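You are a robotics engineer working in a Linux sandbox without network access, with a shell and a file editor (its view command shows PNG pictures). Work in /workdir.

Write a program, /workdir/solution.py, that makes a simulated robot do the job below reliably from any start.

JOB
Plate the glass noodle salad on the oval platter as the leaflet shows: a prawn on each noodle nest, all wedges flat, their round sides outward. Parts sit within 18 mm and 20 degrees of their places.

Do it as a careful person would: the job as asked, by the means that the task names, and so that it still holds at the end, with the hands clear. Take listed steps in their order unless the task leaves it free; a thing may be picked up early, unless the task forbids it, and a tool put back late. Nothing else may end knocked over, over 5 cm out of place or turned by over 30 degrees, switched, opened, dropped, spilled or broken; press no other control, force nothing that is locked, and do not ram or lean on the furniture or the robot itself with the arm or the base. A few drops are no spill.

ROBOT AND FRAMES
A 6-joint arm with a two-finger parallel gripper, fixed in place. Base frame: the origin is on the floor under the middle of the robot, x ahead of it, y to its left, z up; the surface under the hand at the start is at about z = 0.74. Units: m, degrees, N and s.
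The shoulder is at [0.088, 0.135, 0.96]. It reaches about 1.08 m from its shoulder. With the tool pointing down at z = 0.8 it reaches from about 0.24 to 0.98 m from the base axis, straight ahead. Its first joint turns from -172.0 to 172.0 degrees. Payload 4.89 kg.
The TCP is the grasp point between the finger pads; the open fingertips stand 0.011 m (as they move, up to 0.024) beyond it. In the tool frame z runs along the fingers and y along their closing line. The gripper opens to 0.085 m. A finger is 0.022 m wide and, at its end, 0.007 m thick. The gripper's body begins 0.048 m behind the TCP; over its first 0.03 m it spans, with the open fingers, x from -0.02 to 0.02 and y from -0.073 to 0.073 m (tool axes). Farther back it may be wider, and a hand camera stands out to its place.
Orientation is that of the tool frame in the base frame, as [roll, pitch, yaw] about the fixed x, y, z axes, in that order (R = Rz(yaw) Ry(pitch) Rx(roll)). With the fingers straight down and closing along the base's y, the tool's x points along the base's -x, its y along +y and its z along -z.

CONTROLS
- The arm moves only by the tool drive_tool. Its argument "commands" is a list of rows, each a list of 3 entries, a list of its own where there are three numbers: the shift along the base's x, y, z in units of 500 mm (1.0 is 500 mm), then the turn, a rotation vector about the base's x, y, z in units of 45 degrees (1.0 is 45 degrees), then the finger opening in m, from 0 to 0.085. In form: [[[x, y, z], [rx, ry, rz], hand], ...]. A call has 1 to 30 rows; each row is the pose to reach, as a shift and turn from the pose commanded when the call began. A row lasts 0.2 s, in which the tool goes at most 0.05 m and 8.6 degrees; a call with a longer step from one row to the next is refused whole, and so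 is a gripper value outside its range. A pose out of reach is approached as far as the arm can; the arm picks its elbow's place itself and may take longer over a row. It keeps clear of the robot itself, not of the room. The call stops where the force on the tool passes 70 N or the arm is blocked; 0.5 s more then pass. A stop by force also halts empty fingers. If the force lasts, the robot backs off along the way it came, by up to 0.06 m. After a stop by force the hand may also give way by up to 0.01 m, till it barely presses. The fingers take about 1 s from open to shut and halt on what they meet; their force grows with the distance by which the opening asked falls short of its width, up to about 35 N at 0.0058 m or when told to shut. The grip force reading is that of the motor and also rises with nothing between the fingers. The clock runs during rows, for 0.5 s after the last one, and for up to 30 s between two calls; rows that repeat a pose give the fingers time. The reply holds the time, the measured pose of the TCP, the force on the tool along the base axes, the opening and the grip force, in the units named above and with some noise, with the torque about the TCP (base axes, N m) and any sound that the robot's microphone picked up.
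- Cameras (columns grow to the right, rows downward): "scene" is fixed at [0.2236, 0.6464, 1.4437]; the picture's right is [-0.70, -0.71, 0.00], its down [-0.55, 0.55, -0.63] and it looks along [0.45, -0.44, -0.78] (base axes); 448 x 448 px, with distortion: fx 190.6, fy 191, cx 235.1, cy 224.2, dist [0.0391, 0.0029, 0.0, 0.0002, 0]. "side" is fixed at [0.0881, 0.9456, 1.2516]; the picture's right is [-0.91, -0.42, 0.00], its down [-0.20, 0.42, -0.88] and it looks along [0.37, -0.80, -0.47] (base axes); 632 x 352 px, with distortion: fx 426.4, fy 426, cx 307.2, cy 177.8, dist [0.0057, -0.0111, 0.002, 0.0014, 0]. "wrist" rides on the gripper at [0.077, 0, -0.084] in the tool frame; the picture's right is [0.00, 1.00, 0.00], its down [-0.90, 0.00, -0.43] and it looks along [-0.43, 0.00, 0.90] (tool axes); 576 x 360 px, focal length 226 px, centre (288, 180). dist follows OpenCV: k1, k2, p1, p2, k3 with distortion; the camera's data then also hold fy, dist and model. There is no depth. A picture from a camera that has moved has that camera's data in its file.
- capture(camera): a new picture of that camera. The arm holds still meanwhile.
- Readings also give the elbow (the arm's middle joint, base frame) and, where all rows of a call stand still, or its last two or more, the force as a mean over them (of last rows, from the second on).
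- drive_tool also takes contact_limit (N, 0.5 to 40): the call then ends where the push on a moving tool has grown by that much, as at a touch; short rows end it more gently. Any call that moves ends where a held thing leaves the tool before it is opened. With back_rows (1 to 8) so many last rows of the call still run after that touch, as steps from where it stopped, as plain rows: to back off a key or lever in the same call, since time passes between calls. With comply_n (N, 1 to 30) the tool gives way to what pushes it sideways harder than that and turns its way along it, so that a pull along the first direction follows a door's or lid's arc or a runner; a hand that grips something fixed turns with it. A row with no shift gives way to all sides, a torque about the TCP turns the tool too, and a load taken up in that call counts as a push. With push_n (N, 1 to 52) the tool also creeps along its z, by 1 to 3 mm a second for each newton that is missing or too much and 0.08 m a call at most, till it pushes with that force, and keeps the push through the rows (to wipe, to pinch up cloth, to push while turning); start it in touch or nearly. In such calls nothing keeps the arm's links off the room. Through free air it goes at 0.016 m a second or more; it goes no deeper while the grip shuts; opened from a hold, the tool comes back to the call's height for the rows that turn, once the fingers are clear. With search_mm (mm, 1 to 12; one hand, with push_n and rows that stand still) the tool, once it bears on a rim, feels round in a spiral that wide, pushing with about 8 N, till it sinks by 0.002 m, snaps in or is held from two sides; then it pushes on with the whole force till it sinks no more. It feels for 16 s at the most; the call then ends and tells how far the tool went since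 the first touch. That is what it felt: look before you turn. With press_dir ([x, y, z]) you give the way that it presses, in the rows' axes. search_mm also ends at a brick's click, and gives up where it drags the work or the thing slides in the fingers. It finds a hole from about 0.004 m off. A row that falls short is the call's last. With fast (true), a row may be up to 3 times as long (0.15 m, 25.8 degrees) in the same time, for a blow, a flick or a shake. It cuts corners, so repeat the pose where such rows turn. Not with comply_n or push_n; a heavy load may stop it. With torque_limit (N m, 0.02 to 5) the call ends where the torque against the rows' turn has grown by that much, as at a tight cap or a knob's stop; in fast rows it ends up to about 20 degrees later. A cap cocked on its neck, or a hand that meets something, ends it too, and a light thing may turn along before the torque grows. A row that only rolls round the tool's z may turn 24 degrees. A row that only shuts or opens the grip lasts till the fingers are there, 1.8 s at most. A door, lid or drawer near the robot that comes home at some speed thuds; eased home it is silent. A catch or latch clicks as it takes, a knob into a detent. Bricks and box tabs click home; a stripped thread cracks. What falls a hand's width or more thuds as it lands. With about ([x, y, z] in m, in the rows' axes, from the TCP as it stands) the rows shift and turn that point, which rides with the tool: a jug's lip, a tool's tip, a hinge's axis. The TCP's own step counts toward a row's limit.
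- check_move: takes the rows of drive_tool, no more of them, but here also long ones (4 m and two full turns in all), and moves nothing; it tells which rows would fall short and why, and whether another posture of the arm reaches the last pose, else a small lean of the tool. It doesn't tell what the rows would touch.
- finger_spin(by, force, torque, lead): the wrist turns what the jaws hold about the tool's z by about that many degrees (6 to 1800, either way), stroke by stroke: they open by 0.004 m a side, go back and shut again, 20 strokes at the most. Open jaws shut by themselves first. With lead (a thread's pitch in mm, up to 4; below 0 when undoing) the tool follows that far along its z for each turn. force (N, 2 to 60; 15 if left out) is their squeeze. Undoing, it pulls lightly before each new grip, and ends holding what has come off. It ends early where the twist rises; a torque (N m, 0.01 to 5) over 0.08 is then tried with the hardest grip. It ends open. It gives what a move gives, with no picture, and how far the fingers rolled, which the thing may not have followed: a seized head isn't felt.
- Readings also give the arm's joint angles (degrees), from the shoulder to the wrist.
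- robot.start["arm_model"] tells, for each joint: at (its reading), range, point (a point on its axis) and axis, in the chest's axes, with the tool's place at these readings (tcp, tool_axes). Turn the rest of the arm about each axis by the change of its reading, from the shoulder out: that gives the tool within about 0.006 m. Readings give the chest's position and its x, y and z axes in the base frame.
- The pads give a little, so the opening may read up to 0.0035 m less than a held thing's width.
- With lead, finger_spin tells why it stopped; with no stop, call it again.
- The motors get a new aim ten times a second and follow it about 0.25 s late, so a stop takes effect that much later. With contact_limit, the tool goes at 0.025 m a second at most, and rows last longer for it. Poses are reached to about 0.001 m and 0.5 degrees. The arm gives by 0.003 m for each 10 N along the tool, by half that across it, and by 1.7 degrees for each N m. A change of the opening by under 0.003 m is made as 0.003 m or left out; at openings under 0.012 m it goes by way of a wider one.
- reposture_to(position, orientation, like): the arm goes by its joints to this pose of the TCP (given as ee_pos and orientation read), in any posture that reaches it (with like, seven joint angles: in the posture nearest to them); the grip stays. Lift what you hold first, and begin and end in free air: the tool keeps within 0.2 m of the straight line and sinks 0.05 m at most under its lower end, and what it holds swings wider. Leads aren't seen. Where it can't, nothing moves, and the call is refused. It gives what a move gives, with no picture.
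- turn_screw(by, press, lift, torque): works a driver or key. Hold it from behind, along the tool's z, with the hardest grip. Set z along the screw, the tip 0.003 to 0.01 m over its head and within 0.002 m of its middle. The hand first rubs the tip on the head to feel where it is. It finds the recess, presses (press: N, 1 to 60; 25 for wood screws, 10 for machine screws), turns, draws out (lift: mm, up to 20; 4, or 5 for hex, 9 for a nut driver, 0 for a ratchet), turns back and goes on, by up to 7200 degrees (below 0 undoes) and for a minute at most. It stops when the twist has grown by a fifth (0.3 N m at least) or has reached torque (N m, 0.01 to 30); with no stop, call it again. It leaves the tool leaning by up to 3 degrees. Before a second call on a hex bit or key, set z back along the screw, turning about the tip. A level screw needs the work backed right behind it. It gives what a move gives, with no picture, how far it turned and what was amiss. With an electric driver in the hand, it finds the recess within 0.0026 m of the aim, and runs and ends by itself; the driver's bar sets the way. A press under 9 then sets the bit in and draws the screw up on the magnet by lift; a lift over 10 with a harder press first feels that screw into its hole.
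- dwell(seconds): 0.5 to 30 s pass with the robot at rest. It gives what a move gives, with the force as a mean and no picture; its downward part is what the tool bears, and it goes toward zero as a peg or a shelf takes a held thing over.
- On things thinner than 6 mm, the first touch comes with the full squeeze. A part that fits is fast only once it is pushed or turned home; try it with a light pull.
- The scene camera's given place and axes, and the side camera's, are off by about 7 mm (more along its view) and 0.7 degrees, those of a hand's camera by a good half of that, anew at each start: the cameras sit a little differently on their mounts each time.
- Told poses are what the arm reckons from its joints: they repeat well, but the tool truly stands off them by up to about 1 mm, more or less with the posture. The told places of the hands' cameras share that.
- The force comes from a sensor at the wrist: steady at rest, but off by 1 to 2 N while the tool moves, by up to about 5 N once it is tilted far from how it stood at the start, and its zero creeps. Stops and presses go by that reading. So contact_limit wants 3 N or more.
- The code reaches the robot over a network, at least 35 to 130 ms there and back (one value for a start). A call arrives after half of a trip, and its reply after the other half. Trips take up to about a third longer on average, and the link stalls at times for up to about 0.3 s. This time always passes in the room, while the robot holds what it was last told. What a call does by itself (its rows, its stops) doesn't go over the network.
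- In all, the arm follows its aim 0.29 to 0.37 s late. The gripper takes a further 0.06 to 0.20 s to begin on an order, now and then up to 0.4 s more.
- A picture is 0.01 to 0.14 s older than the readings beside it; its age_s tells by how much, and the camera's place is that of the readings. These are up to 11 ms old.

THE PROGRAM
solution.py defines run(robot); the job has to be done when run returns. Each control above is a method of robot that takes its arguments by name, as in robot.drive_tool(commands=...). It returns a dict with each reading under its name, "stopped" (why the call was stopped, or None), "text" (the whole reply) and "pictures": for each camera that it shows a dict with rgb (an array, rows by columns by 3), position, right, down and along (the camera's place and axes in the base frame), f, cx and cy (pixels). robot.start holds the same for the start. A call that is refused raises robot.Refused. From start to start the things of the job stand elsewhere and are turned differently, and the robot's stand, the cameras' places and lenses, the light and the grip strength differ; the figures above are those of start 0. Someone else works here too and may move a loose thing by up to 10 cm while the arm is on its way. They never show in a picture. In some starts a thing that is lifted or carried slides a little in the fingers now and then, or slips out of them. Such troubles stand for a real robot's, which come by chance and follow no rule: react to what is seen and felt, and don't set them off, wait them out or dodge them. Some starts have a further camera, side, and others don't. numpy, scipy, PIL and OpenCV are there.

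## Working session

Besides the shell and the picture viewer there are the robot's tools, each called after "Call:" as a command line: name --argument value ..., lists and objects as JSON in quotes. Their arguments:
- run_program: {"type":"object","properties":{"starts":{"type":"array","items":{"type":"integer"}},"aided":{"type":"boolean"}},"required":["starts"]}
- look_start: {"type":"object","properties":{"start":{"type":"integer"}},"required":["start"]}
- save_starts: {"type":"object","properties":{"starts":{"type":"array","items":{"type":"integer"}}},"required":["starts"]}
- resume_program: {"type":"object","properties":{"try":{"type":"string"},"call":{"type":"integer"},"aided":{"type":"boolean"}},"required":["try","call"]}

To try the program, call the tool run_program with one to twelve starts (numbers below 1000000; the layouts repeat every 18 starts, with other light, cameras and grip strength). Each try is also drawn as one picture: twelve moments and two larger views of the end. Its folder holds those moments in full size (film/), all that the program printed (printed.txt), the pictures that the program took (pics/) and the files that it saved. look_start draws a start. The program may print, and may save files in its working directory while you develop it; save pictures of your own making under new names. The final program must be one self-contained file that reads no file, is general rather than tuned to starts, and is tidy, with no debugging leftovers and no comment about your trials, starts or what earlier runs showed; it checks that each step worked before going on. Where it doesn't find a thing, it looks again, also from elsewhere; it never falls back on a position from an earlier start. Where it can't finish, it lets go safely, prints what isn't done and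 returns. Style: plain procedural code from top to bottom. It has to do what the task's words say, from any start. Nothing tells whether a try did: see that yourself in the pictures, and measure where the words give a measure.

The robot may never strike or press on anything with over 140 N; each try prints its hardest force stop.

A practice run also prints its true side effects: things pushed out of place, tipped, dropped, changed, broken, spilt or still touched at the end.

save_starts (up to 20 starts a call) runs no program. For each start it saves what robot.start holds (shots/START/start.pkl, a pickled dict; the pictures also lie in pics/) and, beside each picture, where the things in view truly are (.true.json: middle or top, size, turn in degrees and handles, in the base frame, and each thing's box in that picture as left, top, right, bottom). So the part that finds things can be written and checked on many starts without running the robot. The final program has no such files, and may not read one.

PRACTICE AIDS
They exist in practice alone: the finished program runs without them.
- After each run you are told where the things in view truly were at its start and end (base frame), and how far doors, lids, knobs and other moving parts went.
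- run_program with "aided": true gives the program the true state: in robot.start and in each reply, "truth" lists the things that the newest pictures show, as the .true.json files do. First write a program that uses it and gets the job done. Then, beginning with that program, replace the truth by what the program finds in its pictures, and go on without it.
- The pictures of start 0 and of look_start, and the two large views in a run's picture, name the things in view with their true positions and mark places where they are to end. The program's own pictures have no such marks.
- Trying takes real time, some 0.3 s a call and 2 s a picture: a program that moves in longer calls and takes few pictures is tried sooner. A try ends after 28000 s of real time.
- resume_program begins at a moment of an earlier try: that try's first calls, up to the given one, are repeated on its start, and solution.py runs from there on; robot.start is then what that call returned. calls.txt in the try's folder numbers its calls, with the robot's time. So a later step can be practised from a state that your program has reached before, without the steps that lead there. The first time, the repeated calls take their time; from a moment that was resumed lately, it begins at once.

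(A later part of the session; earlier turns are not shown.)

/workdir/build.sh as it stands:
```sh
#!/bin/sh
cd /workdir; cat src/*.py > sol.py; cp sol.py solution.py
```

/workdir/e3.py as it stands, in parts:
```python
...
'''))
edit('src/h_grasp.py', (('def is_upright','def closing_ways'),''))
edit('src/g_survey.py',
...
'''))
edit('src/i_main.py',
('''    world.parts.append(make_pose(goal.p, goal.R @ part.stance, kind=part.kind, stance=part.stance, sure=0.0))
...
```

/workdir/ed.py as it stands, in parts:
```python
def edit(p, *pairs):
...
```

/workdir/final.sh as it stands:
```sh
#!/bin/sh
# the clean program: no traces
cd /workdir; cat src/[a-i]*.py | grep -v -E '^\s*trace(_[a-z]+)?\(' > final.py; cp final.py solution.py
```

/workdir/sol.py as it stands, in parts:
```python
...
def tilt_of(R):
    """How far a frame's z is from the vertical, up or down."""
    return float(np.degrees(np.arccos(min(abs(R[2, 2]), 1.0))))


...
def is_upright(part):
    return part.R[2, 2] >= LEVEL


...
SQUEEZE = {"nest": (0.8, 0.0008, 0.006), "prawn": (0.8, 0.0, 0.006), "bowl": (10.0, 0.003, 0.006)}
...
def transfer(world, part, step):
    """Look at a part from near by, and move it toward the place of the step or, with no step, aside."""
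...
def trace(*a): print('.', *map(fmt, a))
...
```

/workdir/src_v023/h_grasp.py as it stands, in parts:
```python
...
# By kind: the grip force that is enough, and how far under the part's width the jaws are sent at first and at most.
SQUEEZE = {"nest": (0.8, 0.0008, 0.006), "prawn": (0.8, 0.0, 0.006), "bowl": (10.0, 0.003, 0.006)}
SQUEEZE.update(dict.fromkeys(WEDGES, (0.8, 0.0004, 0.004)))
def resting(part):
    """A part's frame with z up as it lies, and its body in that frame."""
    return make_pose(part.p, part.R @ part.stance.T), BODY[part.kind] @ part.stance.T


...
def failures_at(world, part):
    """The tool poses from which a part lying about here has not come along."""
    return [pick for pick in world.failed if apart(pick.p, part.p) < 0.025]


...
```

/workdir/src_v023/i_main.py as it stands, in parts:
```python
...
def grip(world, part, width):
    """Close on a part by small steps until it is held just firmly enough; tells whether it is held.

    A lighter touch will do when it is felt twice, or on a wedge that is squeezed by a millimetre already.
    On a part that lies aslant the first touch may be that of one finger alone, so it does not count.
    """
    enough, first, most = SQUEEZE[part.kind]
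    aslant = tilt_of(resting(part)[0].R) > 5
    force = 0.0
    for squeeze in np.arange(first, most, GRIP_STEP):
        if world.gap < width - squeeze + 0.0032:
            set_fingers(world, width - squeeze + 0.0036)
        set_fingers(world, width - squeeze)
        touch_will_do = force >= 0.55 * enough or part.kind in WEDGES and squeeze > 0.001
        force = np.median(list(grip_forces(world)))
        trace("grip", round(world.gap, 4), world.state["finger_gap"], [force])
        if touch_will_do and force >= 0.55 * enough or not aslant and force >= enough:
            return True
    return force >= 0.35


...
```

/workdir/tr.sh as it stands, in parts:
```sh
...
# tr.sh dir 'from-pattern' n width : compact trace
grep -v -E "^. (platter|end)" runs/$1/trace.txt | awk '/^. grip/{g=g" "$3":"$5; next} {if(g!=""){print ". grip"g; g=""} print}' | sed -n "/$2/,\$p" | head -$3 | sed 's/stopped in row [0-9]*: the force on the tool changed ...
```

View /workdir/pics/a.png

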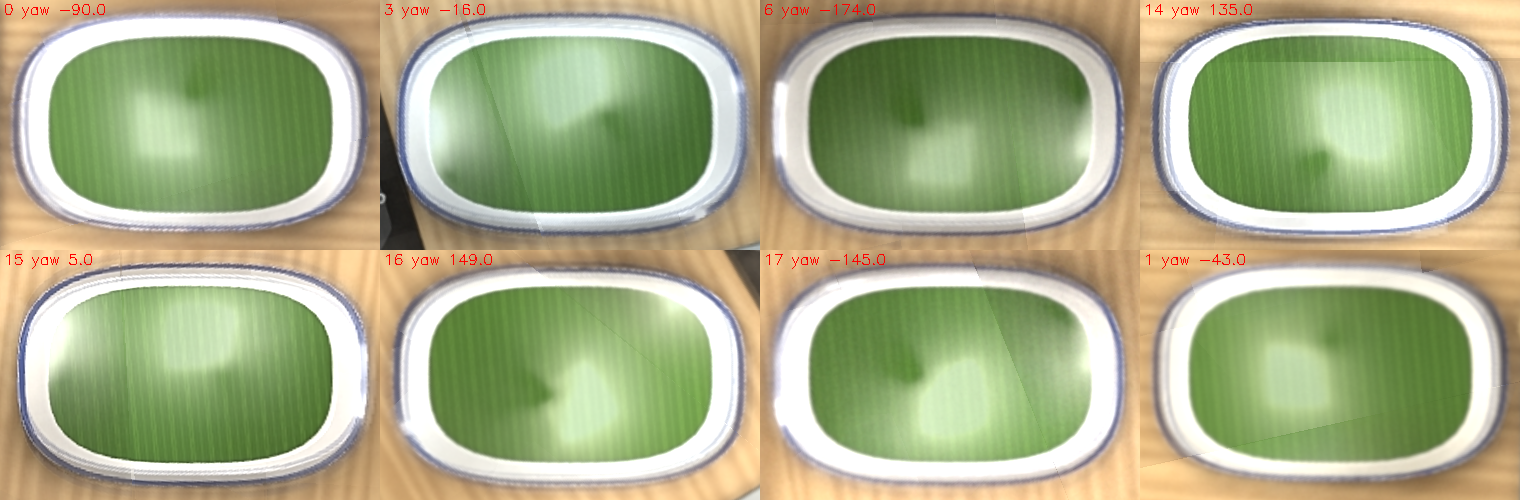

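```bash
cd /workdir && python3 - <<'EOF'
from ed import edit
edit('src/h_grasp.py',('SQUEEZE = {"nest": (0.8, 0.0008, 0.006),','SQUEEZE = {"nest": (1.5, 0.0012, 0.006),'))
edit('src/i_main.py',
('''    On a part that lies aslant the first touch may be that of one finger alone, so it does not count.
''','''    The first touch may be that of one finger alone, so it does not count on a part that lies aslant or has got away.
'''),
('''    aslant = tilt_of(resting(part)[0].R) > 5
''','''    wary = tilt_of(resting(part)[0].R) > 5 or bool(failures_at(world, part))
'''),
('or not aslant and force >= enough:','or not wary and force >= enough:'))
EOF
./build.sh; cat src/f_arm.py
```

```text
# ---------------------------------------------------------------- the arm and the hand

OPEN = 0.085
CRUISE = 0.066  # fingers and what they hold travel this far over the table, above the plated parts
HIGH = 0.33  # and this far above the leaflet
COMPASS = ring(1.0, 0.0, 24)[:-1]
BALL = np.r_[COMPASS[::3], unit(COMPASS[::3] - UP), -UP[None]]


def tip_of(gap):
    """How far the fingertips stand beyond the TCP."""
    return np.interp(gap, [0.0, 0.025, 0.04, 0.055, 0.07, 0.085], [0.0241, 0.0237, 0.0227, 0.0201, 0.016, 0.0109])


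def hand_points(gap):
    """Points on the fingers, the gripper's body and its camera, in the tool frame."""
    def jaws(xs, profile):
        return [[x, side * (gap / 2 + out), tip_of(gap) - back]
                for x in xs for out, back in profile for side in (-1, 1)]

    tips = jaws(np.linspace(-0.011, 0.011, 7), [(0, 0), (0.0035, 0), (0.0075, 0), (0.011, 0.002), (0.014, 0.004)])
    knuckles = jaws([-0.019, 0, 0.019], [(0.018, 0.039), (0.033, 0.045), (0.043, 0.07), (0.053, 0.095)])
    return np.r_[tips, knuckles, ring(0.02, -0.048, 4), ring(0.04, -0.085, 8), ring(0.045, -0.14, 8),
                 grid([-0.06, 0.07, 0.105], [-0.018, 0, 0.018], [-0.12, -0.096, -0.072])]


def wrist_of(world, pose):
    """The wrist's place from the shoulder, and the first joint's angle."""
    wrist = pose.p - 0.242 * pose.R[:, 2] - world.shoulder
    return wrist, heading(wrist) - np.degrees(np.arcsin(0.134 / max(np.hypot(*wrist[:2]), 0.134)))


def arm_points(world, pose):
    """Points on the wrist and the forearm, or None where the arm does not reach the pose."""
    wrist, swing = wrist_of(world, pose)
    side, along = turn(UP, swing)[:, 1], pose.R[:, 2]
    bend = wrist + 0.1 * unit(np.cross(side, along))
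    forearm_end = bend - 0.134 * side
    span = np.linalg.norm(forearm_end)
    roll = np.degrees(np.arctan2(side @ pose.R[:, 0], side @ pose.R[:, 1]))
    if not (0.157 < span < 0.808 and abs(roll) < 166 and np.hypot(*wrist[:2]) > 0.14):
        return None
    lift = np.degrees(np.arccos((0.425 ** 2 + span ** 2 - 0.392 ** 2) / (2 * 0.425 * span)))
    elbow = turn(side, -lift) @ unit(forearm_end) * 0.425
    middles = np.r_[[wrist + 0.06 * along, wrist, bend, bend - 0.067 * side], np.linspace(forearm_end, elbow, 6)]
    return (world.shoulder + middles[:, None] + 0.06 * BALL).reshape(-1, 3)


def parts_height(parts, points, margin):
    height = np.zeros(len(points))
    for part in parts:
        near = np.flatnonzero(np.abs(points[:, :2] - part.p[:2]).max(1) < 0.035 + margin)
        if len(near):
            body = posed(part, BODY[part.kind])
            over = near[(points[near] @ COMPASS.T < (body @ COMPASS.T).max(0) + margin).all(1)]
            height[over] = np.maximum(height[over], body[:, 2].max())
    return height


def headroom(world, pose, points, parts, margin=0.0015):
    """How far points on the tool stay above everything; negative where they don't, or the pose is out of reach."""
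    arm = arm_points(world, pose)
    if arm is None or (arm[:, 2] < np.maximum(furniture(world, arm, 0.02), world.table.p[2] + 0.04)).any():
        return -1.0
    points = posed(pose, points)
    floors = [support(world, points, margin), furniture(world, points, 0.012), parts_height(parts, points, margin)]
    return float((points[:, 2] - np.max(floors, axis=0)).min())


def tool_pose(world):
    R = Rotation.from_euler("xyz", world.state["orientation"], degrees=True).as_matrix()
    return make_pose(world.state["ee_pos"], R)


def yaw_and_lean(world, pose):
    """The tool's turn about the vertical, counted so that the last joint stays in its range, and its lean."""
    _, _, z, w = Rotation.from_matrix(pose.R @ DOWN).as_quat()
    swing = wrist_of(world, pose)[1]
    yaw = swing + wrap(np.degrees(2 * np.arctan2(z, w)) - swing)
    return yaw, Rotation.from_matrix(turn(UP, -yaw) @ pose.R @ DOWN).as_rotvec()


def line(world, start, goal, step=0.04, twist=7.0):
    """Poses from start to goal, at most that many metres and degrees apart."""
    (yaw0, lean0), (yaw1, lean1) = yaw_and_lean(world, start), yaw_and_lean(world, goal)
    angle = abs(yaw1 - yaw0) + np.degrees(np.linalg.norm(lean1 - lean0))
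    count = int(max(np.linalg.norm(goal.p - start.p) / step, angle / twist)) + 1
    poses = []
    for share in np.arange(1, count + 1) / count:
        lean = Rotation.from_rotvec(lean0 + share * (lean1 - lean0)).as_matrix()
        R = turn(UP, yaw0 + share * (yaw1 - yaw0)) @ lean @ DOWN
        poses.append(make_pose(start.p + share * (goal.p - start.p), R))
    return poses


def through(world, corners, step=0.04, twist=7.0):
    return [pose for a, b in zip(corners, corners[1:]) for pose in line(world, a, b, step, twist)]


def detours(world, start, goal):
    """The corners of ways that lead round the platter for a stretch, the tool turning evenly as it goes."""
    posts = at_height(posed(world.platter, oval(1.6, 12)), max(start.p[2], goal.p[2]))
    direct = line(world, start, goal, twist=3)
    for first, sense, count in grid(range(12), [1, -1], range(1, 7)):
        spots = posts[(first + sense * np.arange(count)) % 12]
        gone = np.cumsum(np.linalg.norm(np.diff(np.r_[[start.p], spots, [goal.p]], axis=0), axis=1))
        yield [make_pose(spot, direct[int(share * (len(direct) - 1))].R) for spot, share in zip(spots, gone / gone[-1])]


def fall_harm(world, points):
    """How bad it would be to lose a part over the points: by plated parts, the leaflet or the table's edge."""
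    plated = np.reshape([part.p[:2] for part in world.parts if on_platter(world, part.p)], (-1, 2))
    by_parts = (np.linalg.norm(points[..., None, :2] - plated, axis=-1) < 0.05).any(-1)
    at_edge = local(world.table, points)[..., 0] < world.near + 0.05
    return 8 * by_parts + 3 * (leaflet_height(world, points, 0.035) > 0) + 12 * at_edge


def burden(world, way, loaded):
    """A way's length; with a load, it counts many times where a fall would do harm."""
    corners = np.array([pose.p for pose in way])
    weights = 1 + loaded * fall_harm(world, np.linspace(corners[:-1], corners[1:], 30)).mean(0)
    return (np.linalg.norm(np.diff(corners, axis=0), axis=1) + 0.001) @ weights


def routes(world, start, goal, load):
    """The corners of the free ways between two poses in the air, the best first."""
    low, high = max(start.p[2], goal.p[2]), world.table.p[2] + HIGH
    ways = [[]] + (list(detours(world, start, goal)) if len(load) else [])
    for z in (low, max(low, high)):
        raised = [make_pose(at_height(pose.p, z), pose.R) for pose in (start, goal)]
        spots = at_height(posed(world.table, grid([-0.1, 0.0, 0.1], np.arange(-0.45, 0.5, 0.15), [0])), z)
        ways += [raised] + [[make_pose(spot, R)] for spot in spots for R in (start.R, goal.R)]
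        ways += [[make_pose(spot, start.R), make_pose(spot, goal.R)] for spot in spots]
        ways += [[raised[0], make_pose(spot, start.R), make_pose(spot, goal.R), raised[1]] for spot in spots[7:14]]
    points = np.r_[hand_points(world.gap), load]
    need = min(0.006, max(headroom(world, start, points, world.parts, 0.005), 0.0))
    for way in sorted(([start] + way + [goal] for way in ways), key=lambda way: burden(world, way, len(load) > 0)):
        if all(headroom(world, pose, points, world.parts, 0.005) >= need for pose in through(world, way, 0.025, 10)):
            yield way


def rows_to(world, poses):
    """The rows for a call that goes through poses; a turn that passes a half circle is counted on."""
    here, spin, rows = tool_pose(world), np.zeros(3), []
    for pose in poses:
        short = Rotation.from_matrix(pose.R @ here.R.T).as_rotvec(degrees=True)
        spin = min(short, short - 360 * unit(short), key=lambda option: np.linalg.norm(option - spin))
        rows.append([((pose.p - here.p) / 0.5).tolist(), (spin / 45).tolist(), float(world.gap)])
    return rows


def can_drive(world, poses):
    """Whether the arm, by the robot's own check, gets through the poses without meeting its body or a joint's end."""
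    try:
        reply = world.robot.check_move(commands=rows_to(world, poses))
    except world.robot.Refused:
        trace("check refused", len(poses))
        return False
    trace_check(reply, poses)
    return "would fall short" not in reply["text"]


def gets_to(world, pose):
    """Whether the arm can come down to a pose with a little room to spare, tried by a way well off its body."""
    def at_radius(spot, radius):
        outward = at_height(spot.p - world.shoulder, 0.0)
        return shifted(spot, radius * unit(outward) - outward)

    low = at_radius(pose, apart(pose.p, world.shoulder) - 0.015)
    above = shifted(low, CRUISE * UP)
    direct = line(world, tool_pose(world), above, 0.15, 30)
    wide = [at_radius(spot, max(apart(spot.p, world.shoulder), 0.55)) for spot in direct]
    return can_drive(world, wide + [above, low])


def drive(world, poses, **options):
    """Go through poses, one to a row; tells whether the last was reached."""
    for first in range(0, len(poses), 24):
        some = poses[first:first + 24]
        world.state = world.robot.drive_tool(commands=rows_to(world, some), **options)
        here, aim = tool_pose(world), some[-1]
        if world.state["stopped"] or np.linalg.norm(here.p - aim.p) > 0.006 or angle_between(here.R, aim.R) > 3:
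            trace("short", world.state["stopped"], world.state["ee_pos"], world.state["force"], world.state["finger_gap"], world.state["grip_force"], world.state["time"], (some[-1].p - here.p), world.state["joint angles"], [l for l in world.state["text"].split("\n") if "sound" in l or "hear" in l])
            return False
    return True


def move(world, goal, step=0.04, **options):
    return drive(world, line(world, tool_pose(world), goal, step), **options)


def travel(world, goal, load=np.zeros((0, 3)), step=0.04, twist=7.0):
    """Go to a pose in the air by a free way; load holds points on what is carried, in the tool frame."""
    for way, _ in zip(routes(world, tool_pose(world), goal, load), range(40)):
        if can_drive(world, through(world, way, 0.2, 40)):
            trace_way(world, way, load)
            return drive(world, through(world, way, step, twist))
    trace("no way", goal.p, len(load))
    return False


def set_fingers(world, *gaps):
    world.gap = gaps[-1]
    world.state = world.robot.drive_tool(commands=[[[0, 0, 0], [0, 0, 0], float(gap)] for gap in gaps])


def feel_to(world, goal):
    """Go to a pose slowly, ending at the first light touch; gives how far short of it the tool stopped."""
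    way = goal.p - tool_pose(world).p
    near = shifted(goal, -unit(way) * min(0.016, np.linalg.norm(way)))
    drive(world, line(world, tool_pose(world), near, 0.005) + line(world, near, goal, 0.002), contact_limit=4)
    return float((goal.p - tool_pose(world).p) @ unit(way))


def snap(world):
    return world.robot.capture(camera="wrist")["pictures"]["wrist"]


def look(world):
    return develop(make_view(snap(world), world.mount), world.white)
```

Call:
run_program --starts '[221,159,128,34]' --aided true

```text
start 221: the program ran to its end; ended at 1038 s after 901 calls; force stops 0; side effects: none; picture: runs/029_start221/film.png
truly, at the start (base frame, m): oval platter middle [0.549, 0.031, 0.751], turned -88.0 degrees; glass noodle nest middle [0.361, -0.235, 0.763], turned -15.0 degrees; prawn middle [0.347, -0.385, 0.757], turned -122.0 degrees; glass noodle nest middle [0.49, -0.23, 0.763], turned -107.0 degrees; prawn middle [0.532, -0.316, 0.757], turned 4.0 degrees; glass noodle nest middle [0.623, -0.212, 0.763], turned 92.0 degrees; prawn middle [0.367, -0.105, 0.747], turned -39.0 degrees; tomato wedge middle [0.376, 0.106, 0.746], turned 92.0 degrees; onion wedge middle [0.359, 0.394, 0.756], turned -41.0 degrees; tomato wedge middle [0.452, 0.28, 0.756], turned -107.0 degrees; onion wedge middle [0.452, 0.37, 0.756], turned -90.0 degrees; tomato wedge middle [0.528, 0.28, 0.756], turned -73.0 degrees; onion wedge middle [0.499, 0.351, 0.756], turned -172.0 degrees; tomato wedge middle [0.601, 0.312, 0.756], turned 10.0 degrees; onion wedge middle [0.629, 0.484, 0.746], turned -157.0 degrees; lime wedge middle [0.515, -0.385, 0.756], turned -107.0 degrees
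truly, at the end (base frame, m): oval platter middle [0.549, 0.031, 0.751], turned -88.0 degrees; glass noodle nest middle [0.551, -0.029, 0.759], turned -18.0 degrees; prawn middle [0.547, 0.088, 0.779], turned -88.0 degrees; glass noodle nest middle [0.549, 0.029, 0.759], turned -149.0 degrees; prawn middle [0.548, 0.03, 0.779], turned -49.0 degrees; glass noodle nest middle [0.548, 0.087, 0.759], turned 95.0 degrees; prawn middle [0.55, -0.028, 0.779], turned -9.0 degrees; tomato wedge middle [0.49, 0.106, 0.752], turned 92.0 degrees; onion wedge middle [0.61, 0.006, 0.752], turned -88.0 degrees; tomato wedge middle [0.488, 0.052, 0.752], turned 92.0 degrees; onion wedge middle [0.607, 0.059, 0.752], turned -88.0 degrees; tomato wedge middle [0.49, 0.002, 0.752], turned 92.0 degrees; onion wedge middle [0.602, 0.11, 0.752], turned -88.0 degrees; tomato wedge middle [0.496, -0.049, 0.752], turned 92.0 degrees; onion wedge middle [0.607, -0.046, 0.752], turned -88.0 degrees; lime wedge middle [0.577, -0.088, 0.752], turned -178.0 degrees
The nest did not come up.
The nest did not get to its place.
The nest did not get to its place.
. time 1038.4 real 982

start 159: the program ran to its end; ended at 1016 s after 818 calls; force stops 0; side effects: none; picture: runs/029_start159/film.png
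truly, at the start (base frame, m): oval platter middle [0.593, 0.071, 0.751], turned 5.0 degrees; glass noodle nest middle [0.418, -0.125, 0.759], turned 167.0 degrees; prawn middle [0.516, -0.279, 0.757], turned 157.0 degrees; glass noodle nest middle [0.59, -0.13, 0.763], turned -107.0 degrees; prawn middle [0.57, -0.204, 0.757], turned 56.0 degrees; glass noodle nest middle [0.755, -0.332, 0.759], turned 178.0 degrees; prawn middle [0.42, -0.207, 0.752], turned 164.0 degrees; tomato wedge middle [0.508, 0.264, 0.746], turned -37.0 degrees; onion wedge middle [0.47, 0.507, 0.756], turned 23.0 degrees; tomato wedge middle [0.552, 0.38, 0.756], turned -107.0 degrees; onion wedge middle [0.552, 0.47, 0.756], turned -90.0 degrees; tomato wedge middle [0.628, 0.38, 0.756], turned -73.0 degrees; onion wedge middle [0.628, 0.47, 0.756], turned -107.0 degrees; tomato wedge middle [0.678, 0.237, 0.746], turned 124.0 degrees; onion wedge middle [0.77, 0.563, 0.746], turned 70.0 degrees; lime wedge middle [0.615, -0.285, 0.756], turned -107.0 degrees
truly, at the end (base frame, m): oval platter middle [0.593, 0.071, 0.751], turned 5.0 degrees; glass noodle nest middle [0.592, 0.071, 0.759], turned 173.0 degrees; prawn middle [0.651, 0.075, 0.779], turned -176.0 degrees; glass noodle nest middle [0.651, 0.076, 0.759], turned -101.0 degrees; prawn middle [0.535, 0.068, 0.779], turned -96.0 degrees; glass noodle nest middle [0.534, 0.067, 0.759], turned -176.0 degrees; prawn middle [0.592, 0.074, 0.779], turned -137.0 degrees; tomato wedge middle [0.613, 0.134, 0.752], turned 5.0 degrees; onion wedge middle [0.571, 0.01, 0.752], turned -175.0 degrees; tomato wedge middle [0.56, 0.129, 0.752], turned 5.0 degrees; onion wedge middle [0.623, 0.014, 0.752], turned -176.0 degrees; tomato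 wedge middle [0.511, 0.121, 0.752], turned 5.0 degrees; onion wedge middle [0.674, 0.022, 0.752], turned -175.0 degrees; tomato wedge middle [0.663, 0.134, 0.752], turned 5.0 degrees; onion wedge middle [0.519, 0.009, 0.752], turned -175.0 degrees; lime wedge middle [0.476, 0.041, 0.752], turned 95.0 degrees
. time 1016.1 real 962

start 128: the program ran to its end; ended at 924 s after 801 calls; force stops 0; side effects: none; picture: runs/029_start128/film.png
truly, at the start (base frame, m): oval platter middle [0.516, 0.084, 0.751], turned -86.0 degrees; glass noodle nest middle [0.338, -0.145, 0.763], turned -146.0 degrees; prawn middle [0.574, -0.176, 0.757], turned 122.0 degrees; glass noodle nest middle [0.456, -0.196, 0.763], turned -64.0 degrees; prawn middle [0.524, -0.272, 0.757], turned 116.0 degrees; glass noodle nest middle [0.691, -0.312, 0.753], turned -162.0 degrees; prawn middle [0.657, -0.144, 0.752], turned 90.0 degrees; tomato wedge middle [0.332, 0.064, 0.746], turned 145.0 degrees; onion wedge middle [0.39, 0.461, 0.756], turned 35.0 degrees; tomato wedge middle [0.452, 0.33, 0.756], turned -107.0 degrees; onion wedge middle [0.441, 0.39, 0.756], turned 29.0 degrees; tomato wedge middle [0.537, 0.357, 0.756], turned 43.0 degrees; onion wedge middle [0.528, 0.42, 0.756], turned -107.0 degrees; tomato wedge middle [0.758, 0.439, 0.746], turned 116.0 degrees; onion wedge middle [0.6, 0.462, 0.756], turned -173.0 degrees; lime wedge middle [0.481, -0.345, 0.756], turned 113.0 degrees
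truly, at the end (base frame, m): oval platter middle [0.516, 0.084, 0.751], turned -86.0 degrees; glass noodle nest middle [0.509, 0.142, 0.759], turned -143.0 degrees; prawn middle [0.52, 0.027, 0.779], turned -6.0 degrees; glass noodle nest middle [0.516, 0.084, 0.759], turned -104.0 degrees; prawn middle [0.51, 0.144, 0.779], turned -86.0 degrees; glass noodle nest middle [0.521, 0.026, 0.759], turned -158.0 degrees; prawn middle [0.515, 0.085, 0.779], turned -43.0 degrees; tomato wedge middle [0.454, 0.157, 0.752], turned 94.0 degrees; onion wedge middle [0.576, 0.011, 0.752], turned -86.0 degrees; tomato wedge middle [0.454, 0.108, 0.752], turned 94.0 degrees; onion wedge middle [0.565, 0.167, 0.752], turned -86.0 degrees; tomato wedge middle [0.457, 0.054, 0.752], turned 94.0 degrees; onion wedge middle [0.573, 0.114, 0.752], turned -86.0 degrees; tomato wedge middle [0.465, 0.002, 0.752], turned 94.0 degrees; onion wedge middle [0.577, 0.063, 0.752], turned -86.0 degrees; lime wedge middle [0.547, -0.032, 0.752], turned -176.0 degrees
. time 924.2 real 895

start 34: the program ran to its end; ended at 987 s after 794 calls; force stops 0; side effects: none; picture: runs/029_start34/film.png
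truly, at the start (base frame, m): oval platter middle [0.431, 0.137, 0.751], turned 149.0 degrees; glass noodle nest middle [0.291, -0.331, 0.76], turned -16.0 degrees; prawn middle [0.396, -0.337, 0.751], turned 101.0 degrees; glass noodle nest middle [0.44, -0.13, 0.763], turned -107.0 degrees; prawn middle [0.461, -0.195, 0.757], turned 177.0 degrees; glass noodle nest middle [0.569, -0.364, 0.753], turned 111.0 degrees; prawn middle [0.477, -0.377, 0.747], turned 120.0 degrees; tomato wedge middle [0.51, 0.593, 0.746], turned 144.0 degrees; onion wedge middle [0.299, 0.453, 0.756], turned -30.0 degrees; tomato wedge middle [0.402, 0.38, 0.756], turned -107.0 degrees; onion wedge middle [0.402, 0.47, 0.756], turned -90.0 degrees; tomato wedge middle [0.478, 0.38, 0.756], turned -73.0 degrees; onion wedge middle [0.453, 0.468, 0.756], turned -59.0 degrees; tomato wedge middle [0.403, 0.556, 0.746], turned -8.0 degrees; onion wedge middle [0.562, 0.375, 0.756], turned 78.0 degrees; lime wedge middle [0.454, -0.269, 0.756], turned 25.0 degrees
truly, at the end (base frame, m): oval platter middle [0.431, 0.137, 0.751], turned 149.0 degrees; glass noodle nest middle [0.43, 0.138, 0.759], turned -18.0 degrees; prawn middle [0.431, 0.138, 0.779], turned 9.0 degrees; glass noodle nest middle [0.381, 0.167, 0.759], turned -106.0 degrees; prawn middle [0.481, 0.108, 0.779], turned 50.0 degrees; glass noodle nest middle [0.482, 0.107, 0.759], turned 110.0 degrees; prawn middle [0.382, 0.167, 0.779], turned -30.0 degrees; tomato wedge middle [0.47, 0.05, 0.752], turned 149.0 degrees; onion wedge middle [0.527, 0.145, 0.752], turned -30.0 degrees; tomato wedge middle [0.335, 0.13, 0.752], turned 149.0 degrees; onion wedge middle [0.485, 0.176, 0.752], turned -31.0 degrees; tomato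 wedge middle [0.379, 0.099, 0.752], turned 149.0 degrees; onion wedge middle [0.441, 0.202, 0.752], turned -31.0 degrees; tomato wedge middle [0.424, 0.072, 0.752], turned 149.0 degrees; onion wedge middle [0.393, 0.225, 0.752], turned -31.0 degrees; lime wedge middle [0.544, 0.097, 0.752], turned -121.0 degrees
. time 987.4 real 934
```

```bash
cd /workdir && ./final.sh; for s in 221 159 128 34; do echo == $s; grep -v -E "^. (platter|end|way|look|down|calib|stock|table|touch)" runs/029_start$s/trace.txt | sed '/step (.prawn/,$d' | awk '/^. grip/{g=g" "$3":"$4":"$5; next} {if(g!=""){print ". grip"g; g=""} print}' | sed 's/stopped in row [0-9]*: the force on the tool changed[^[]*/TOUCH /' | grep -v -E "^. (placed|short TOUCH)" | sed 's/entry.*lean/lean/; s/rel.*//' | cut -c1-150; done
```

```text
== 221
. step ('nest', -0.058, 0.0, 0) 1 70.2
. plan nest cost 1.7 width 0.0520 lean 0 
. grip 0.0508:0.0516:[0.6] 0.0504:0.0513:[1.6]
. held nest None f1.2 true [-1.9, -0.3, 0.8] y92 t0
. held nest None f1.7 true [-1.8, -0.9, 0.5] y92 t1
. step ('nest', 0.0, 0.0, 0) 1 136.9
. plan nest cost 1.7 width 0.0520 lean 0 
. grip 0.0508:0.0513:[0.6] 0.0504:0.0507:[1.8]
. held nest None f1.6 true [-1.1, -0.8, 0.0] y-107 t0
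. held nest None f2.1 true [-0.9, -0.1, 0.6] y-107 t0
. step ('nest', 0.058, 0.0, 0) 1 177.0
. plan nest cost 1.7 width 0.0518 lean 0 
. grip 0.0506:0.0507:[1.4] 0.0502:0.0507:[1.0]
. held nest 0.21 f0.1 []
The nest did not come up.
. step ('nest', 0.058, 0.0, 0) 2 213.5
. plan nest cost 1.7 width 0.0518 lean 0 
. grip 0.0506:0.0507:[1.3] 0.0502:0.0507:[1.0]
. held nest None f1.1 true [0.6, -0.6, 0.6] y-18 t0
. held nest 0.42 f0.1 []
The nest did not get to its place.
. step ('nest', 0.058, 0.0, 0) 3 272.1
. plan nest cost 1.7 width 0.0518 lean 0 
. grip 0.0506:0.0507:[1.2] 0.0502:0.0507:[0.7] 0.0498:0.0504:[1.7]
. held nest None f1.7 true [1.1, -0.8, 0.3] y-16 t0
. short stopped in row 6: the held thing left the tool; the commanded pose is now the measured one [0.4806, -0.105, 0.8317] [-0.1, -1.1, 0.2] 0.0501 0
. held nest 0.57 f0.0 []
The nest did not get to its place.
. step ('nest', 0.058, 0.0, 0) 4 329.9
. plan nest cost 1.7 width 0.0518 lean 0 
. grip 0.0506:0.0513:[0.4] 0.0502:0.0504:[1.6]
. held nest None f1.7 true [0.1, -0.0, -0.1] y-21 t0
. held nest None f1.0 true [-0.7, -0.7, 0.0] y-21 t0
== 159
. step ('nest', -0.058, 0.0, 0) 1 70.9
. plan nest cost 1.7 width 0.0520 lean 0 
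. grip 0.0508:0.0511:[0.2] 0.0504:0.0507:[0.9] 0.05:0.0507:[1.5]
. held nest None f1.5 true [-1.1, 0.5, -0.4] y-107 t0
. held nest None f1.4 true [-1.0, 0.0, -0.0] y-107 t1
. step ('nest', 0.0, 0.0, 0) 1 145.1
. plan nest cost 1.7 width 0.0520 lean 18 
. grip 0.0508:0.0515:[0.7] 0.0504:0.0511:[1.3] 0.05:0.0511:[1.8]
. held nest None f1.3 true [-0.6, 0.2, 2.0] y167 t15
. held nest None f1.6 true [-0.1, -0.0, 3.0] y167 t3
. step ('nest', 0.058, 0.0, 0) 1 189.4
. plan nest cost 1.7 width 0.0520 lean 13 
. grip 0.0508:0.0511:[0.3] 0.0504:0.0507:[1.1] 0.05:0.0519:[0.1] 0.0496:0.0503:[2.2] 0.0492:0.0503:[2.4]
. held nest None f1.7 true [0.8, 0.3, -1.0] y178 t16
. held nest None f2.0 true [1.0, 0.6, -1.0] y178 t3
== 128
. step ('nest', -0.058, 0.0, 0) 1 67.8
. check 6 [0.3277, -0.1356, 0.7774] 10  row 6 (row 6: the arm would meet the robot's body; short by 0.015 m and 0.0 degrees; no clear posture reaches 
. check 6 [0.3269, -0.1375, 0.7776] 8  row 6 (row 6: the arm would meet the robot's body; short by 0.011 m and 0.0 degrees; no clear posture reaches t
. check 6 [0.327, -0.135, 0.7802] 10  row 6 (row 6: the arm would meet the robot's body; short by 0.014 m and 0.0 degrees; no clear posture reaches th
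. check 6 [0.3262, -0.1369, 0.7804] 8  row 6 (row 6: the arm would meet the robot's body; short by 0.011 m and 0.0 degrees; no clear posture reaches t
. check 3 [0.3286, -0.138, 0.7772] 9  row 3 (row 3: the arm would meet the robot's body; short by 0.013 m and 0.0 degrees; no clear posture reaches th
. check 4 [0.3278, -0.1399, 0.7773] 8  row 4 (row 4: the arm would meet the robot's body; short by 0.007 m and 0.0 degrees; no clear posture reaches t
. check 4 [0.3265, -0.1415, 0.7773] 8  row 4 (row 4: the arm would meet the robot's body; short by 0.011 m and 0.0 degrees; no clear posture reaches t
. check 3 [0.3277, -0.1374, 0.7801] 9  row 3 (row 3: the arm would meet the robot's body; short by 0.013 m and 0.0 degrees; no clear posture reaches t
. check 4 [0.3269, -0.1393, 0.7802] 8  row 4 (row 4: the arm would meet the robot's body; short by 0.007 m and 0.0 degrees; no clear posture reaches t
. check 4 [0.3257, -0.141, 0.7802] 8  row 4 (row 4: the arm would meet the robot's body; short by 0.011 m and 0.0 degrees; no clear posture reaches th
. plan nest cost 4.7 width 0.0520 lean 14 
. grip 0.0508:0.0519:[3.0] 0.0504:0.0517:[3.7]
. held nest None f3.3 true [1.1, -0.7, -1.5] y-148 t0
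. held nest None f2.9 true [0.7, -0.8, -1.8] y-145 t20
. step ('nest', 0.0, 0.0, 0) 1 138.7
. plan nest cost 1.7 width 0.0520 lean 0 
. grip 0.0508:0.0517:[1.2] 0.0504:0.0512:[2.2]
. held nest None f1.7 true [-0.3, 0.3, -0.1] y-64 t0
. held nest None f1.4 true [-0.1, 0.2, 0.5] y-63 t1
. step ('nest', 0.058, 0.0, 0) 1 178.2
. plan nest cost 1.7 width 0.0518 lean 0 
. grip 0.0506:0.0517:[1.7]
. held nest None f1.3 true [-1.1, 0.0, -0.2] y-162 t0
. held nest None f1.3 true [-1.2, -0.1, -0.1] y-162 t0
== 34
. step ('nest', -0.058, 0.0, 0) 1 68.7
. plan nest cost 1.7 width 0.0520 lean 0 
. grip 0.0508:0.0513:[0.7] 0.0504:0.0507:[1.4] 0.05:0.0507:[1.4]
. held nest None f1.5 true [0.2, 0.4, -0.5] y-107 t0
. held nest None f1.1 true [0.5, -0.2, -0.7] y-107 t1
. step ('nest', 0.0, 0.0, 0) 1 142.4
. plan nest cost 1.7 width 0.0520 lean 19 
. grip 0.0508:0.0516:[0.3] 0.0504:0.0513:[1.2] 0.05:0.0513:[2.1]
. held nest None f2.0 true [1.4, -0.3, 1.1] y-17 t19
. held nest None f1.9 true [1.2, 0.2, 0.4] y-18 t1
. step ('nest', 0.058, 0.0, 0) 1 191.4
. plan nest cost 1.7 width 0.0520 lean 0 
. grip 0.0508:0.0516:[0.9] 0.0504:0.0513:[1.0]
. held nest None f1.3 true [-0.7, -0.1, -0.8] y111 t0
. held nest None f1.2 true [-1.2, -0.3, -0.0] y111 t0
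```

```bash
cd /workdir && cat > exp/nests.py <<'EOF'


# experiment: move the nests about on the table with a light and a firmer grip in turn
def plate(world):
    for k in range(26):
        enough = (1.5, 2.6)[k % 2]
        SQUEEZE["nest"] = (enough, 0.0012, 0.006)
        nests = [part for part in world.parts if part.kind == "nest" and is_upright(part) and tilt_of(part.R) < 5]
        if not nests:
            break
        trace("step", "enough", enough, world.state["time"])
        world.failed.clear()
        transfer(world, nests[0], None)
def is_done(world, step): return True
EOF
./build.sh; cat sol.py exp/nests.py > solution.py
```

```text
(no output)
```

Call:
run_program --starts '[221]' --aided true

```text
start 221: the program ran to its end; ended at 1610 s after 1356 calls; force stops 0; side effects: nest broken; picture: runs/030_start221/film.png
truly, at the start (base frame, m): oval platter middle [0.549, 0.031, 0.751], turned -88.0 degrees; glass noodle nest middle [0.361, -0.235, 0.763], turned -15.0 degrees; prawn middle [0.347, -0.385, 0.757], turned -122.0 degrees; glass noodle nest middle [0.49, -0.23, 0.763], turned -107.0 degrees; prawn middle [0.532, -0.316, 0.757], turned 4.0 degrees; glass noodle nest middle [0.623, -0.212, 0.763], turned 92.0 degrees; prawn middle [0.367, -0.105, 0.747], turned -39.0 degrees; tomato wedge middle [0.376, 0.106, 0.746], turned 92.0 degrees; onion wedge middle [0.359, 0.394, 0.756], turned -41.0 degrees; tomato wedge middle [0.452, 0.28, 0.756], turned -107.0 degrees; onion wedge middle [0.452, 0.37, 0.756], turned -90.0 degrees; tomato wedge middle [0.528, 0.28, 0.756], turned -73.0 degrees; onion wedge middle [0.499, 0.351, 0.756], turned -172.0 degrees; tomato wedge middle [0.601, 0.312, 0.756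], turned 10.0 degrees; onion wedge middle [0.629, 0.484, 0.746], turned -157.0 degrees; lime wedge middle [0.515, -0.385, 0.756], turned -107.0 degrees
truly, at the end (base frame, m): oval platter middle [0.549, 0.031, 0.751], turned -88.0 degrees; glass noodle nest middle [0.474, -0.246, 0.763], turned -26.0 degrees; prawn middle [0.347, -0.385, 0.757], turned -122.0 degrees; glass noodle nest middle [0.384, 0.309, 0.763], turned -103.0 degrees; prawn middle [0.532, -0.316, 0.757], turned 4.0 degrees; glass noodle nest middle [0.697, 0.354, 0.753], turned 96.0 degrees; prawn middle [0.367, -0.105, 0.747], turned -39.0 degrees; tomato wedge middle [0.376, 0.106, 0.746], turned 92.0 degrees; onion wedge middle [0.359, 0.394, 0.756], turned -41.0 degrees; tomato wedge middle [0.452, 0.28, 0.756], turned -107.0 degrees; onion wedge middle [0.452, 0.37, 0.756], turned -90.0 degrees; tomato wedge middle [0.528, 0.28, 0.756], turned -73.0 degrees; onion wedge middle [0.499, 0.351, 0.756], turned -172.0 degrees; tomato wedge middle [0.601, 0.312, 0.756], turned 10.0 degrees; onion wedge middle [0.629, 0.484, 0.746], turned -157.0 degrees; lime wedge middle [0.515, -0.385, 0.756], turned -107.0 degrees
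The nest did not come up.
The nest did not come up.
The nest is not where it seemed to be.
. time 1609.5 real 1341
```

```bash
cd /workdir && ./final.sh; grep -v -E "^. (platter|end|way|look|down|calib|stock|table|touch|check)" runs/030_start221/trace.txt | sed 's/stopped in row [0-9]*: the force on the tool changed[^[]*/TOUCH /' | grep -v -E "^. (placed|short TOUCH)" | awk '/^. step/{print l; l=$4" t"$5; next} /^. plan/{l=l" w"$7" lean"$13; next} /^. grip/{l=l" "$3":"$4":"$5; next} /^. held/{l=l" |"$5; next} {l=l" ## "substr($0,1,50)} END{print l}' | cut -c1-230
```

```text
1.5 t69.5 w0.0520 lean0 0.0508:0.0513:[0.1] 0.0504:0.0507:[1.2] 0.05:0.0507:[0.9] |f0.5 |f0.9
2.6 t133.7 w0.0520 lean0 0.0508:0.0516:[1.0] 0.0504:0.0513:[1.7] 0.05:0.0507:[2.5] |f2.4 |f1.8
1.5 t173.4 w0.0520 lean0 0.0508:0.0516:[1.0] 0.0504:0.0513:[1.7] |f1.6 |f1.6
2.6 t217.7 w0.0520 lean0 0.0508:0.0507:[0.2] 0.0504:0.0507:[0.1] 0.05:0.0504:[1.3] 0.0496:0.0501:[2.0] 0.0492:0.0495:[0.1] 0.0488:0.0495:[0.1] 0.0484:0.0483:[0.5] 0.048:0.0483:[0.1] 0.0476:0.048:[0.9] 0.0472:0.0477:[2.2] 0.0468:0.
1.5 t300.5 w0.0520 lean0 0.0508:0.0513:[1.2] 0.0504:0.0513:[2.4] ## . short stopped in row 5: the held thing left the  |f0.1 ## The nest did not come up.
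2.6 t336.1 w0.0520 lean0 0.0508:0.0516:[0.7] 0.0504:0.0513:[2.0] 0.05:0.0507:[2.4] |f2.4 |f2.2
1.5 t381.2 w0.0520 lean0 0.0508:0.0513:[0.1] 0.0504:0.0504:[0.1] 0.05:0.0504:[0.1] 0.0496:0.0504:[0.1] 0.0492:0.0492:[0.0] 0.0488:0.0492:[0.1] 0.0484:0.0483:[0.1] 0.048:0.0483:[0.1] 0.0476:0.0471:[0.1] 0.0472:0.0471:[0.1] 0.0468:0
2.6 t471.7 w0.0520 lean0 0.0508:0.0516:[0.6] 0.0504:0.0513:[1.3] 0.05:0.0507:[2.5] 0.0496:0.0504:[2.9] |f2.9 |f2.7
1.5 t523.2 w0.0520 lean0 0.0508:0.0516:[0.8] 0.0504:0.0513:[1.8] |f1.3 |f1.8
2.6 t560.7 w0.0520 lean0 0.0508:0.0513:[0.0] 0.0504:0.0504:[0.0] 0.05:0.0504:[0.1] 0.0496:0.0492:[0.0] 0.0492:0.0492:[0.0] 0.0488:0.0492:[0.0] 0.0484:0.0483:[0.0] 0.048:0.0483:[0.0] 0.0476:0.0471:[0.1] 0.0472:0.0471:[0.1] 0.0468:0
1.5 t651.8 w0.0520 lean0 0.0508:0.0516:[0.4] 0.0504:0.0513:[1.7] |f1.7 |f1.2
2.6 t695.3 w0.0520 lean0 0.0508:0.0516:[0.3] 0.0504:0.0513:[1.7] 0.05:0.0507:[2.4] |f1.8 |f2.2
1.5 t741.0 w0.0520 lean0 0.0508:0.0513:[0.0] 0.0504:0.0504:[0.0] 0.05:0.0504:[0.1] 0.0496:0.0492:[0.1] 0.0492:0.0492:[0.1] 0.0488:0.0492:[0.0] 0.0484:0.0483:[0.1] 0.048:0.0483:[0.1] 0.0476:0.0471:[0.1] 0.0472:0.0471:[0.1] 0.0468:0
2.6 t829.1 w0.0520 lean0 0.0508:0.0513:[0.1] 0.0504:0.0507:[0.8] 0.05:0.0507:[0.9] 0.0496:0.0504:[1.7] 0.0492:0.0501:[2.7] |f2.3 |f2.6
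1.5 t878.2 w0.0520 lean0 0.0508:0.0513:[1.2] 0.0504:0.0507:[2.2] |f2.0 |f1.7
2.6 t919.1 w0.0520 lean0 0.0508:0.0513:[0.0] 0.0504:0.0504:[0.0] 0.05:0.0504:[0.1] 0.0496:0.0492:[0.1] 0.0492:0.0492:[0.1] 0.0488:0.0492:[0.0] 0.0484:0.0483:[0.0] 0.048:0.0483:[0.0] 0.0476:0.0471:[0.1] 0.0472:0.0471:[0.0] 0.0468:0
1.5 t1012.2 w0.0520 lean0 0.0508:0.0513:[0.0] 0.0504:0.0504:[0.8] 0.05:0.0507:[0.9] 0.0496:0.0504:[1.2] |f1.1 |f1.2
2.6 t1060.9 w0.0520 lean0 0.0508:0.0513:[0.7] 0.0504:0.0507:[1.6] 0.05:0.0507:[2.6] |f1.9 |f2.3
1.5 t1107.6 w0.0520 lean0 0.0508:0.0513:[0.1] 0.0504:0.0504:[0.0] 0.05:0.0504:[0.1] 0.0496:0.0492:[0.1] 0.0492:0.0492:[0.0] 0.0488:0.0492:[0.1] 0.0484:0.0483:[0.0] 0.048:0.0483:[0.0] 0.0476:0.0471:[0.0] 0.0472:0.0471:[0.1] 0.0468:
2.6 t1198.4 w0.0520 lean0 0.0508:0.0513:[0.0] 0.0504:0.0507:[1.0] 0.05:0.0507:[0.3] 0.0496:0.0501:[1.4] 0.0492:0.0495:[2.4] 0.0488:0.0495:[2.7] |f2.5 |f2.6
1.5 t1258.4 w0.0520 lean0 0.0508:0.0516:[0.2] 0.0504:0.0507:[1.5] |f1.5 |f1.5
2.6 t1304.6 w0.0520 lean0 0.0508:0.0513:[0.0] 0.0504:0.0504:[0.0] 0.05:0.0504:[0.1] 0.0496:0.0504:[0.1] 0.0492:0.0492:[0.0] 0.0488:0.0492:[0.1] 0.0484:0.0483:[0.0] 0.048:0.0483:[0.1] 0.0476:0.0471:[0.1] 0.0472:0.0471:[0.0] 0.0468:
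1.5 t1396.0 ## The nest is not where it seemed to be.
2.6 t1409.0 w0.0520 lean0 0.0508:0.0516:[0.4] 0.0504:0.0513:[1.1] 0.05:0.0507:[2.2] 0.0496:0.0504:[2.9] |f2.7 |f2.6
1.5 t1460.5 w0.0520 lean0 0.0508:0.0513:[0.1] 0.0504:0.0501:[0.1] 0.05:0.0501:[0.1] 0.0496:0.0501:[0.1] 0.0492:0.0492:[0.0] 0.0488:0.0492:[0.0] 0.0484:0.048:[0.0] 0.048:0.048:[0.0] 0.0476:0.048:[0.1] 0.0472:0.0471:[0.1] 0.0468:0.0
2.6 t1547.7 w0.0520 lean0 0.0508:0.0513:[0.0] 0.0504:0.0507:[0.6] 0.05:0.0507:[0.5] 0.0496:0.0504:[1.3] 0.0492:0.0501:[2.5] 0.0488:0.0495:[3.0] |f2.6 |f2.9 ## . time 1609.5 real 1341
```

```bash
cd /workdir && python3 - <<'EOF'
from ed import edit
edit('src/h_grasp.py',('SQUEEZE = {"nest": (1.5, 0.0012, 0.006),','SQUEEZE = {"nest": (1.0, 0.0008, 0.006),'))
EOF
./final.sh; rm -rf src_v024; cp -r src src_v024; diff <(cat src_v023/[a-i]*.py) <(cat src/[a-i]*.py); awk 'length>120' solution.py | wc -l; grep -c trace solution.py; python3 -m pyflakes solution.py 2>&1 | head; md5sum solution.py
```

```text
1341c1341
< SQUEEZE = {"nest": (0.8, 0.0008, 0.006), "prawn": (0.8, 0.0, 0.006), "bowl": (10.0, 0.003, 0.006)}
---
> SQUEEZE = {"nest": (1.0, 0.0008, 0.006), "prawn": (0.8, 0.0, 0.006), "bowl": (10.0, 0.003, 0.006)}
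1573c1573
<     On a part that lies aslant the first touch may be that of one finger alone, so it does not count.
---
>     The first touch may be that of one finger alone, so it does not count on a part that lies aslant or has got away.
1576c1576
<     aslant = tilt_of(resting(part)[0].R) > 5
---
>     wary = tilt_of(resting(part)[0].R) > 5 or bool(failures_at(world, part))
1585c1585
<         if touch_will_do and force >= 0.55 * enough or not aslant and force >= enough:
---
>         if touch_will_do and force >= 0.55 * enough or not wary and force >= enough:
0
0
python3.13: No module named pyflakes
f8bd69caa8751318b573fcf19150bba9  solution.py
```

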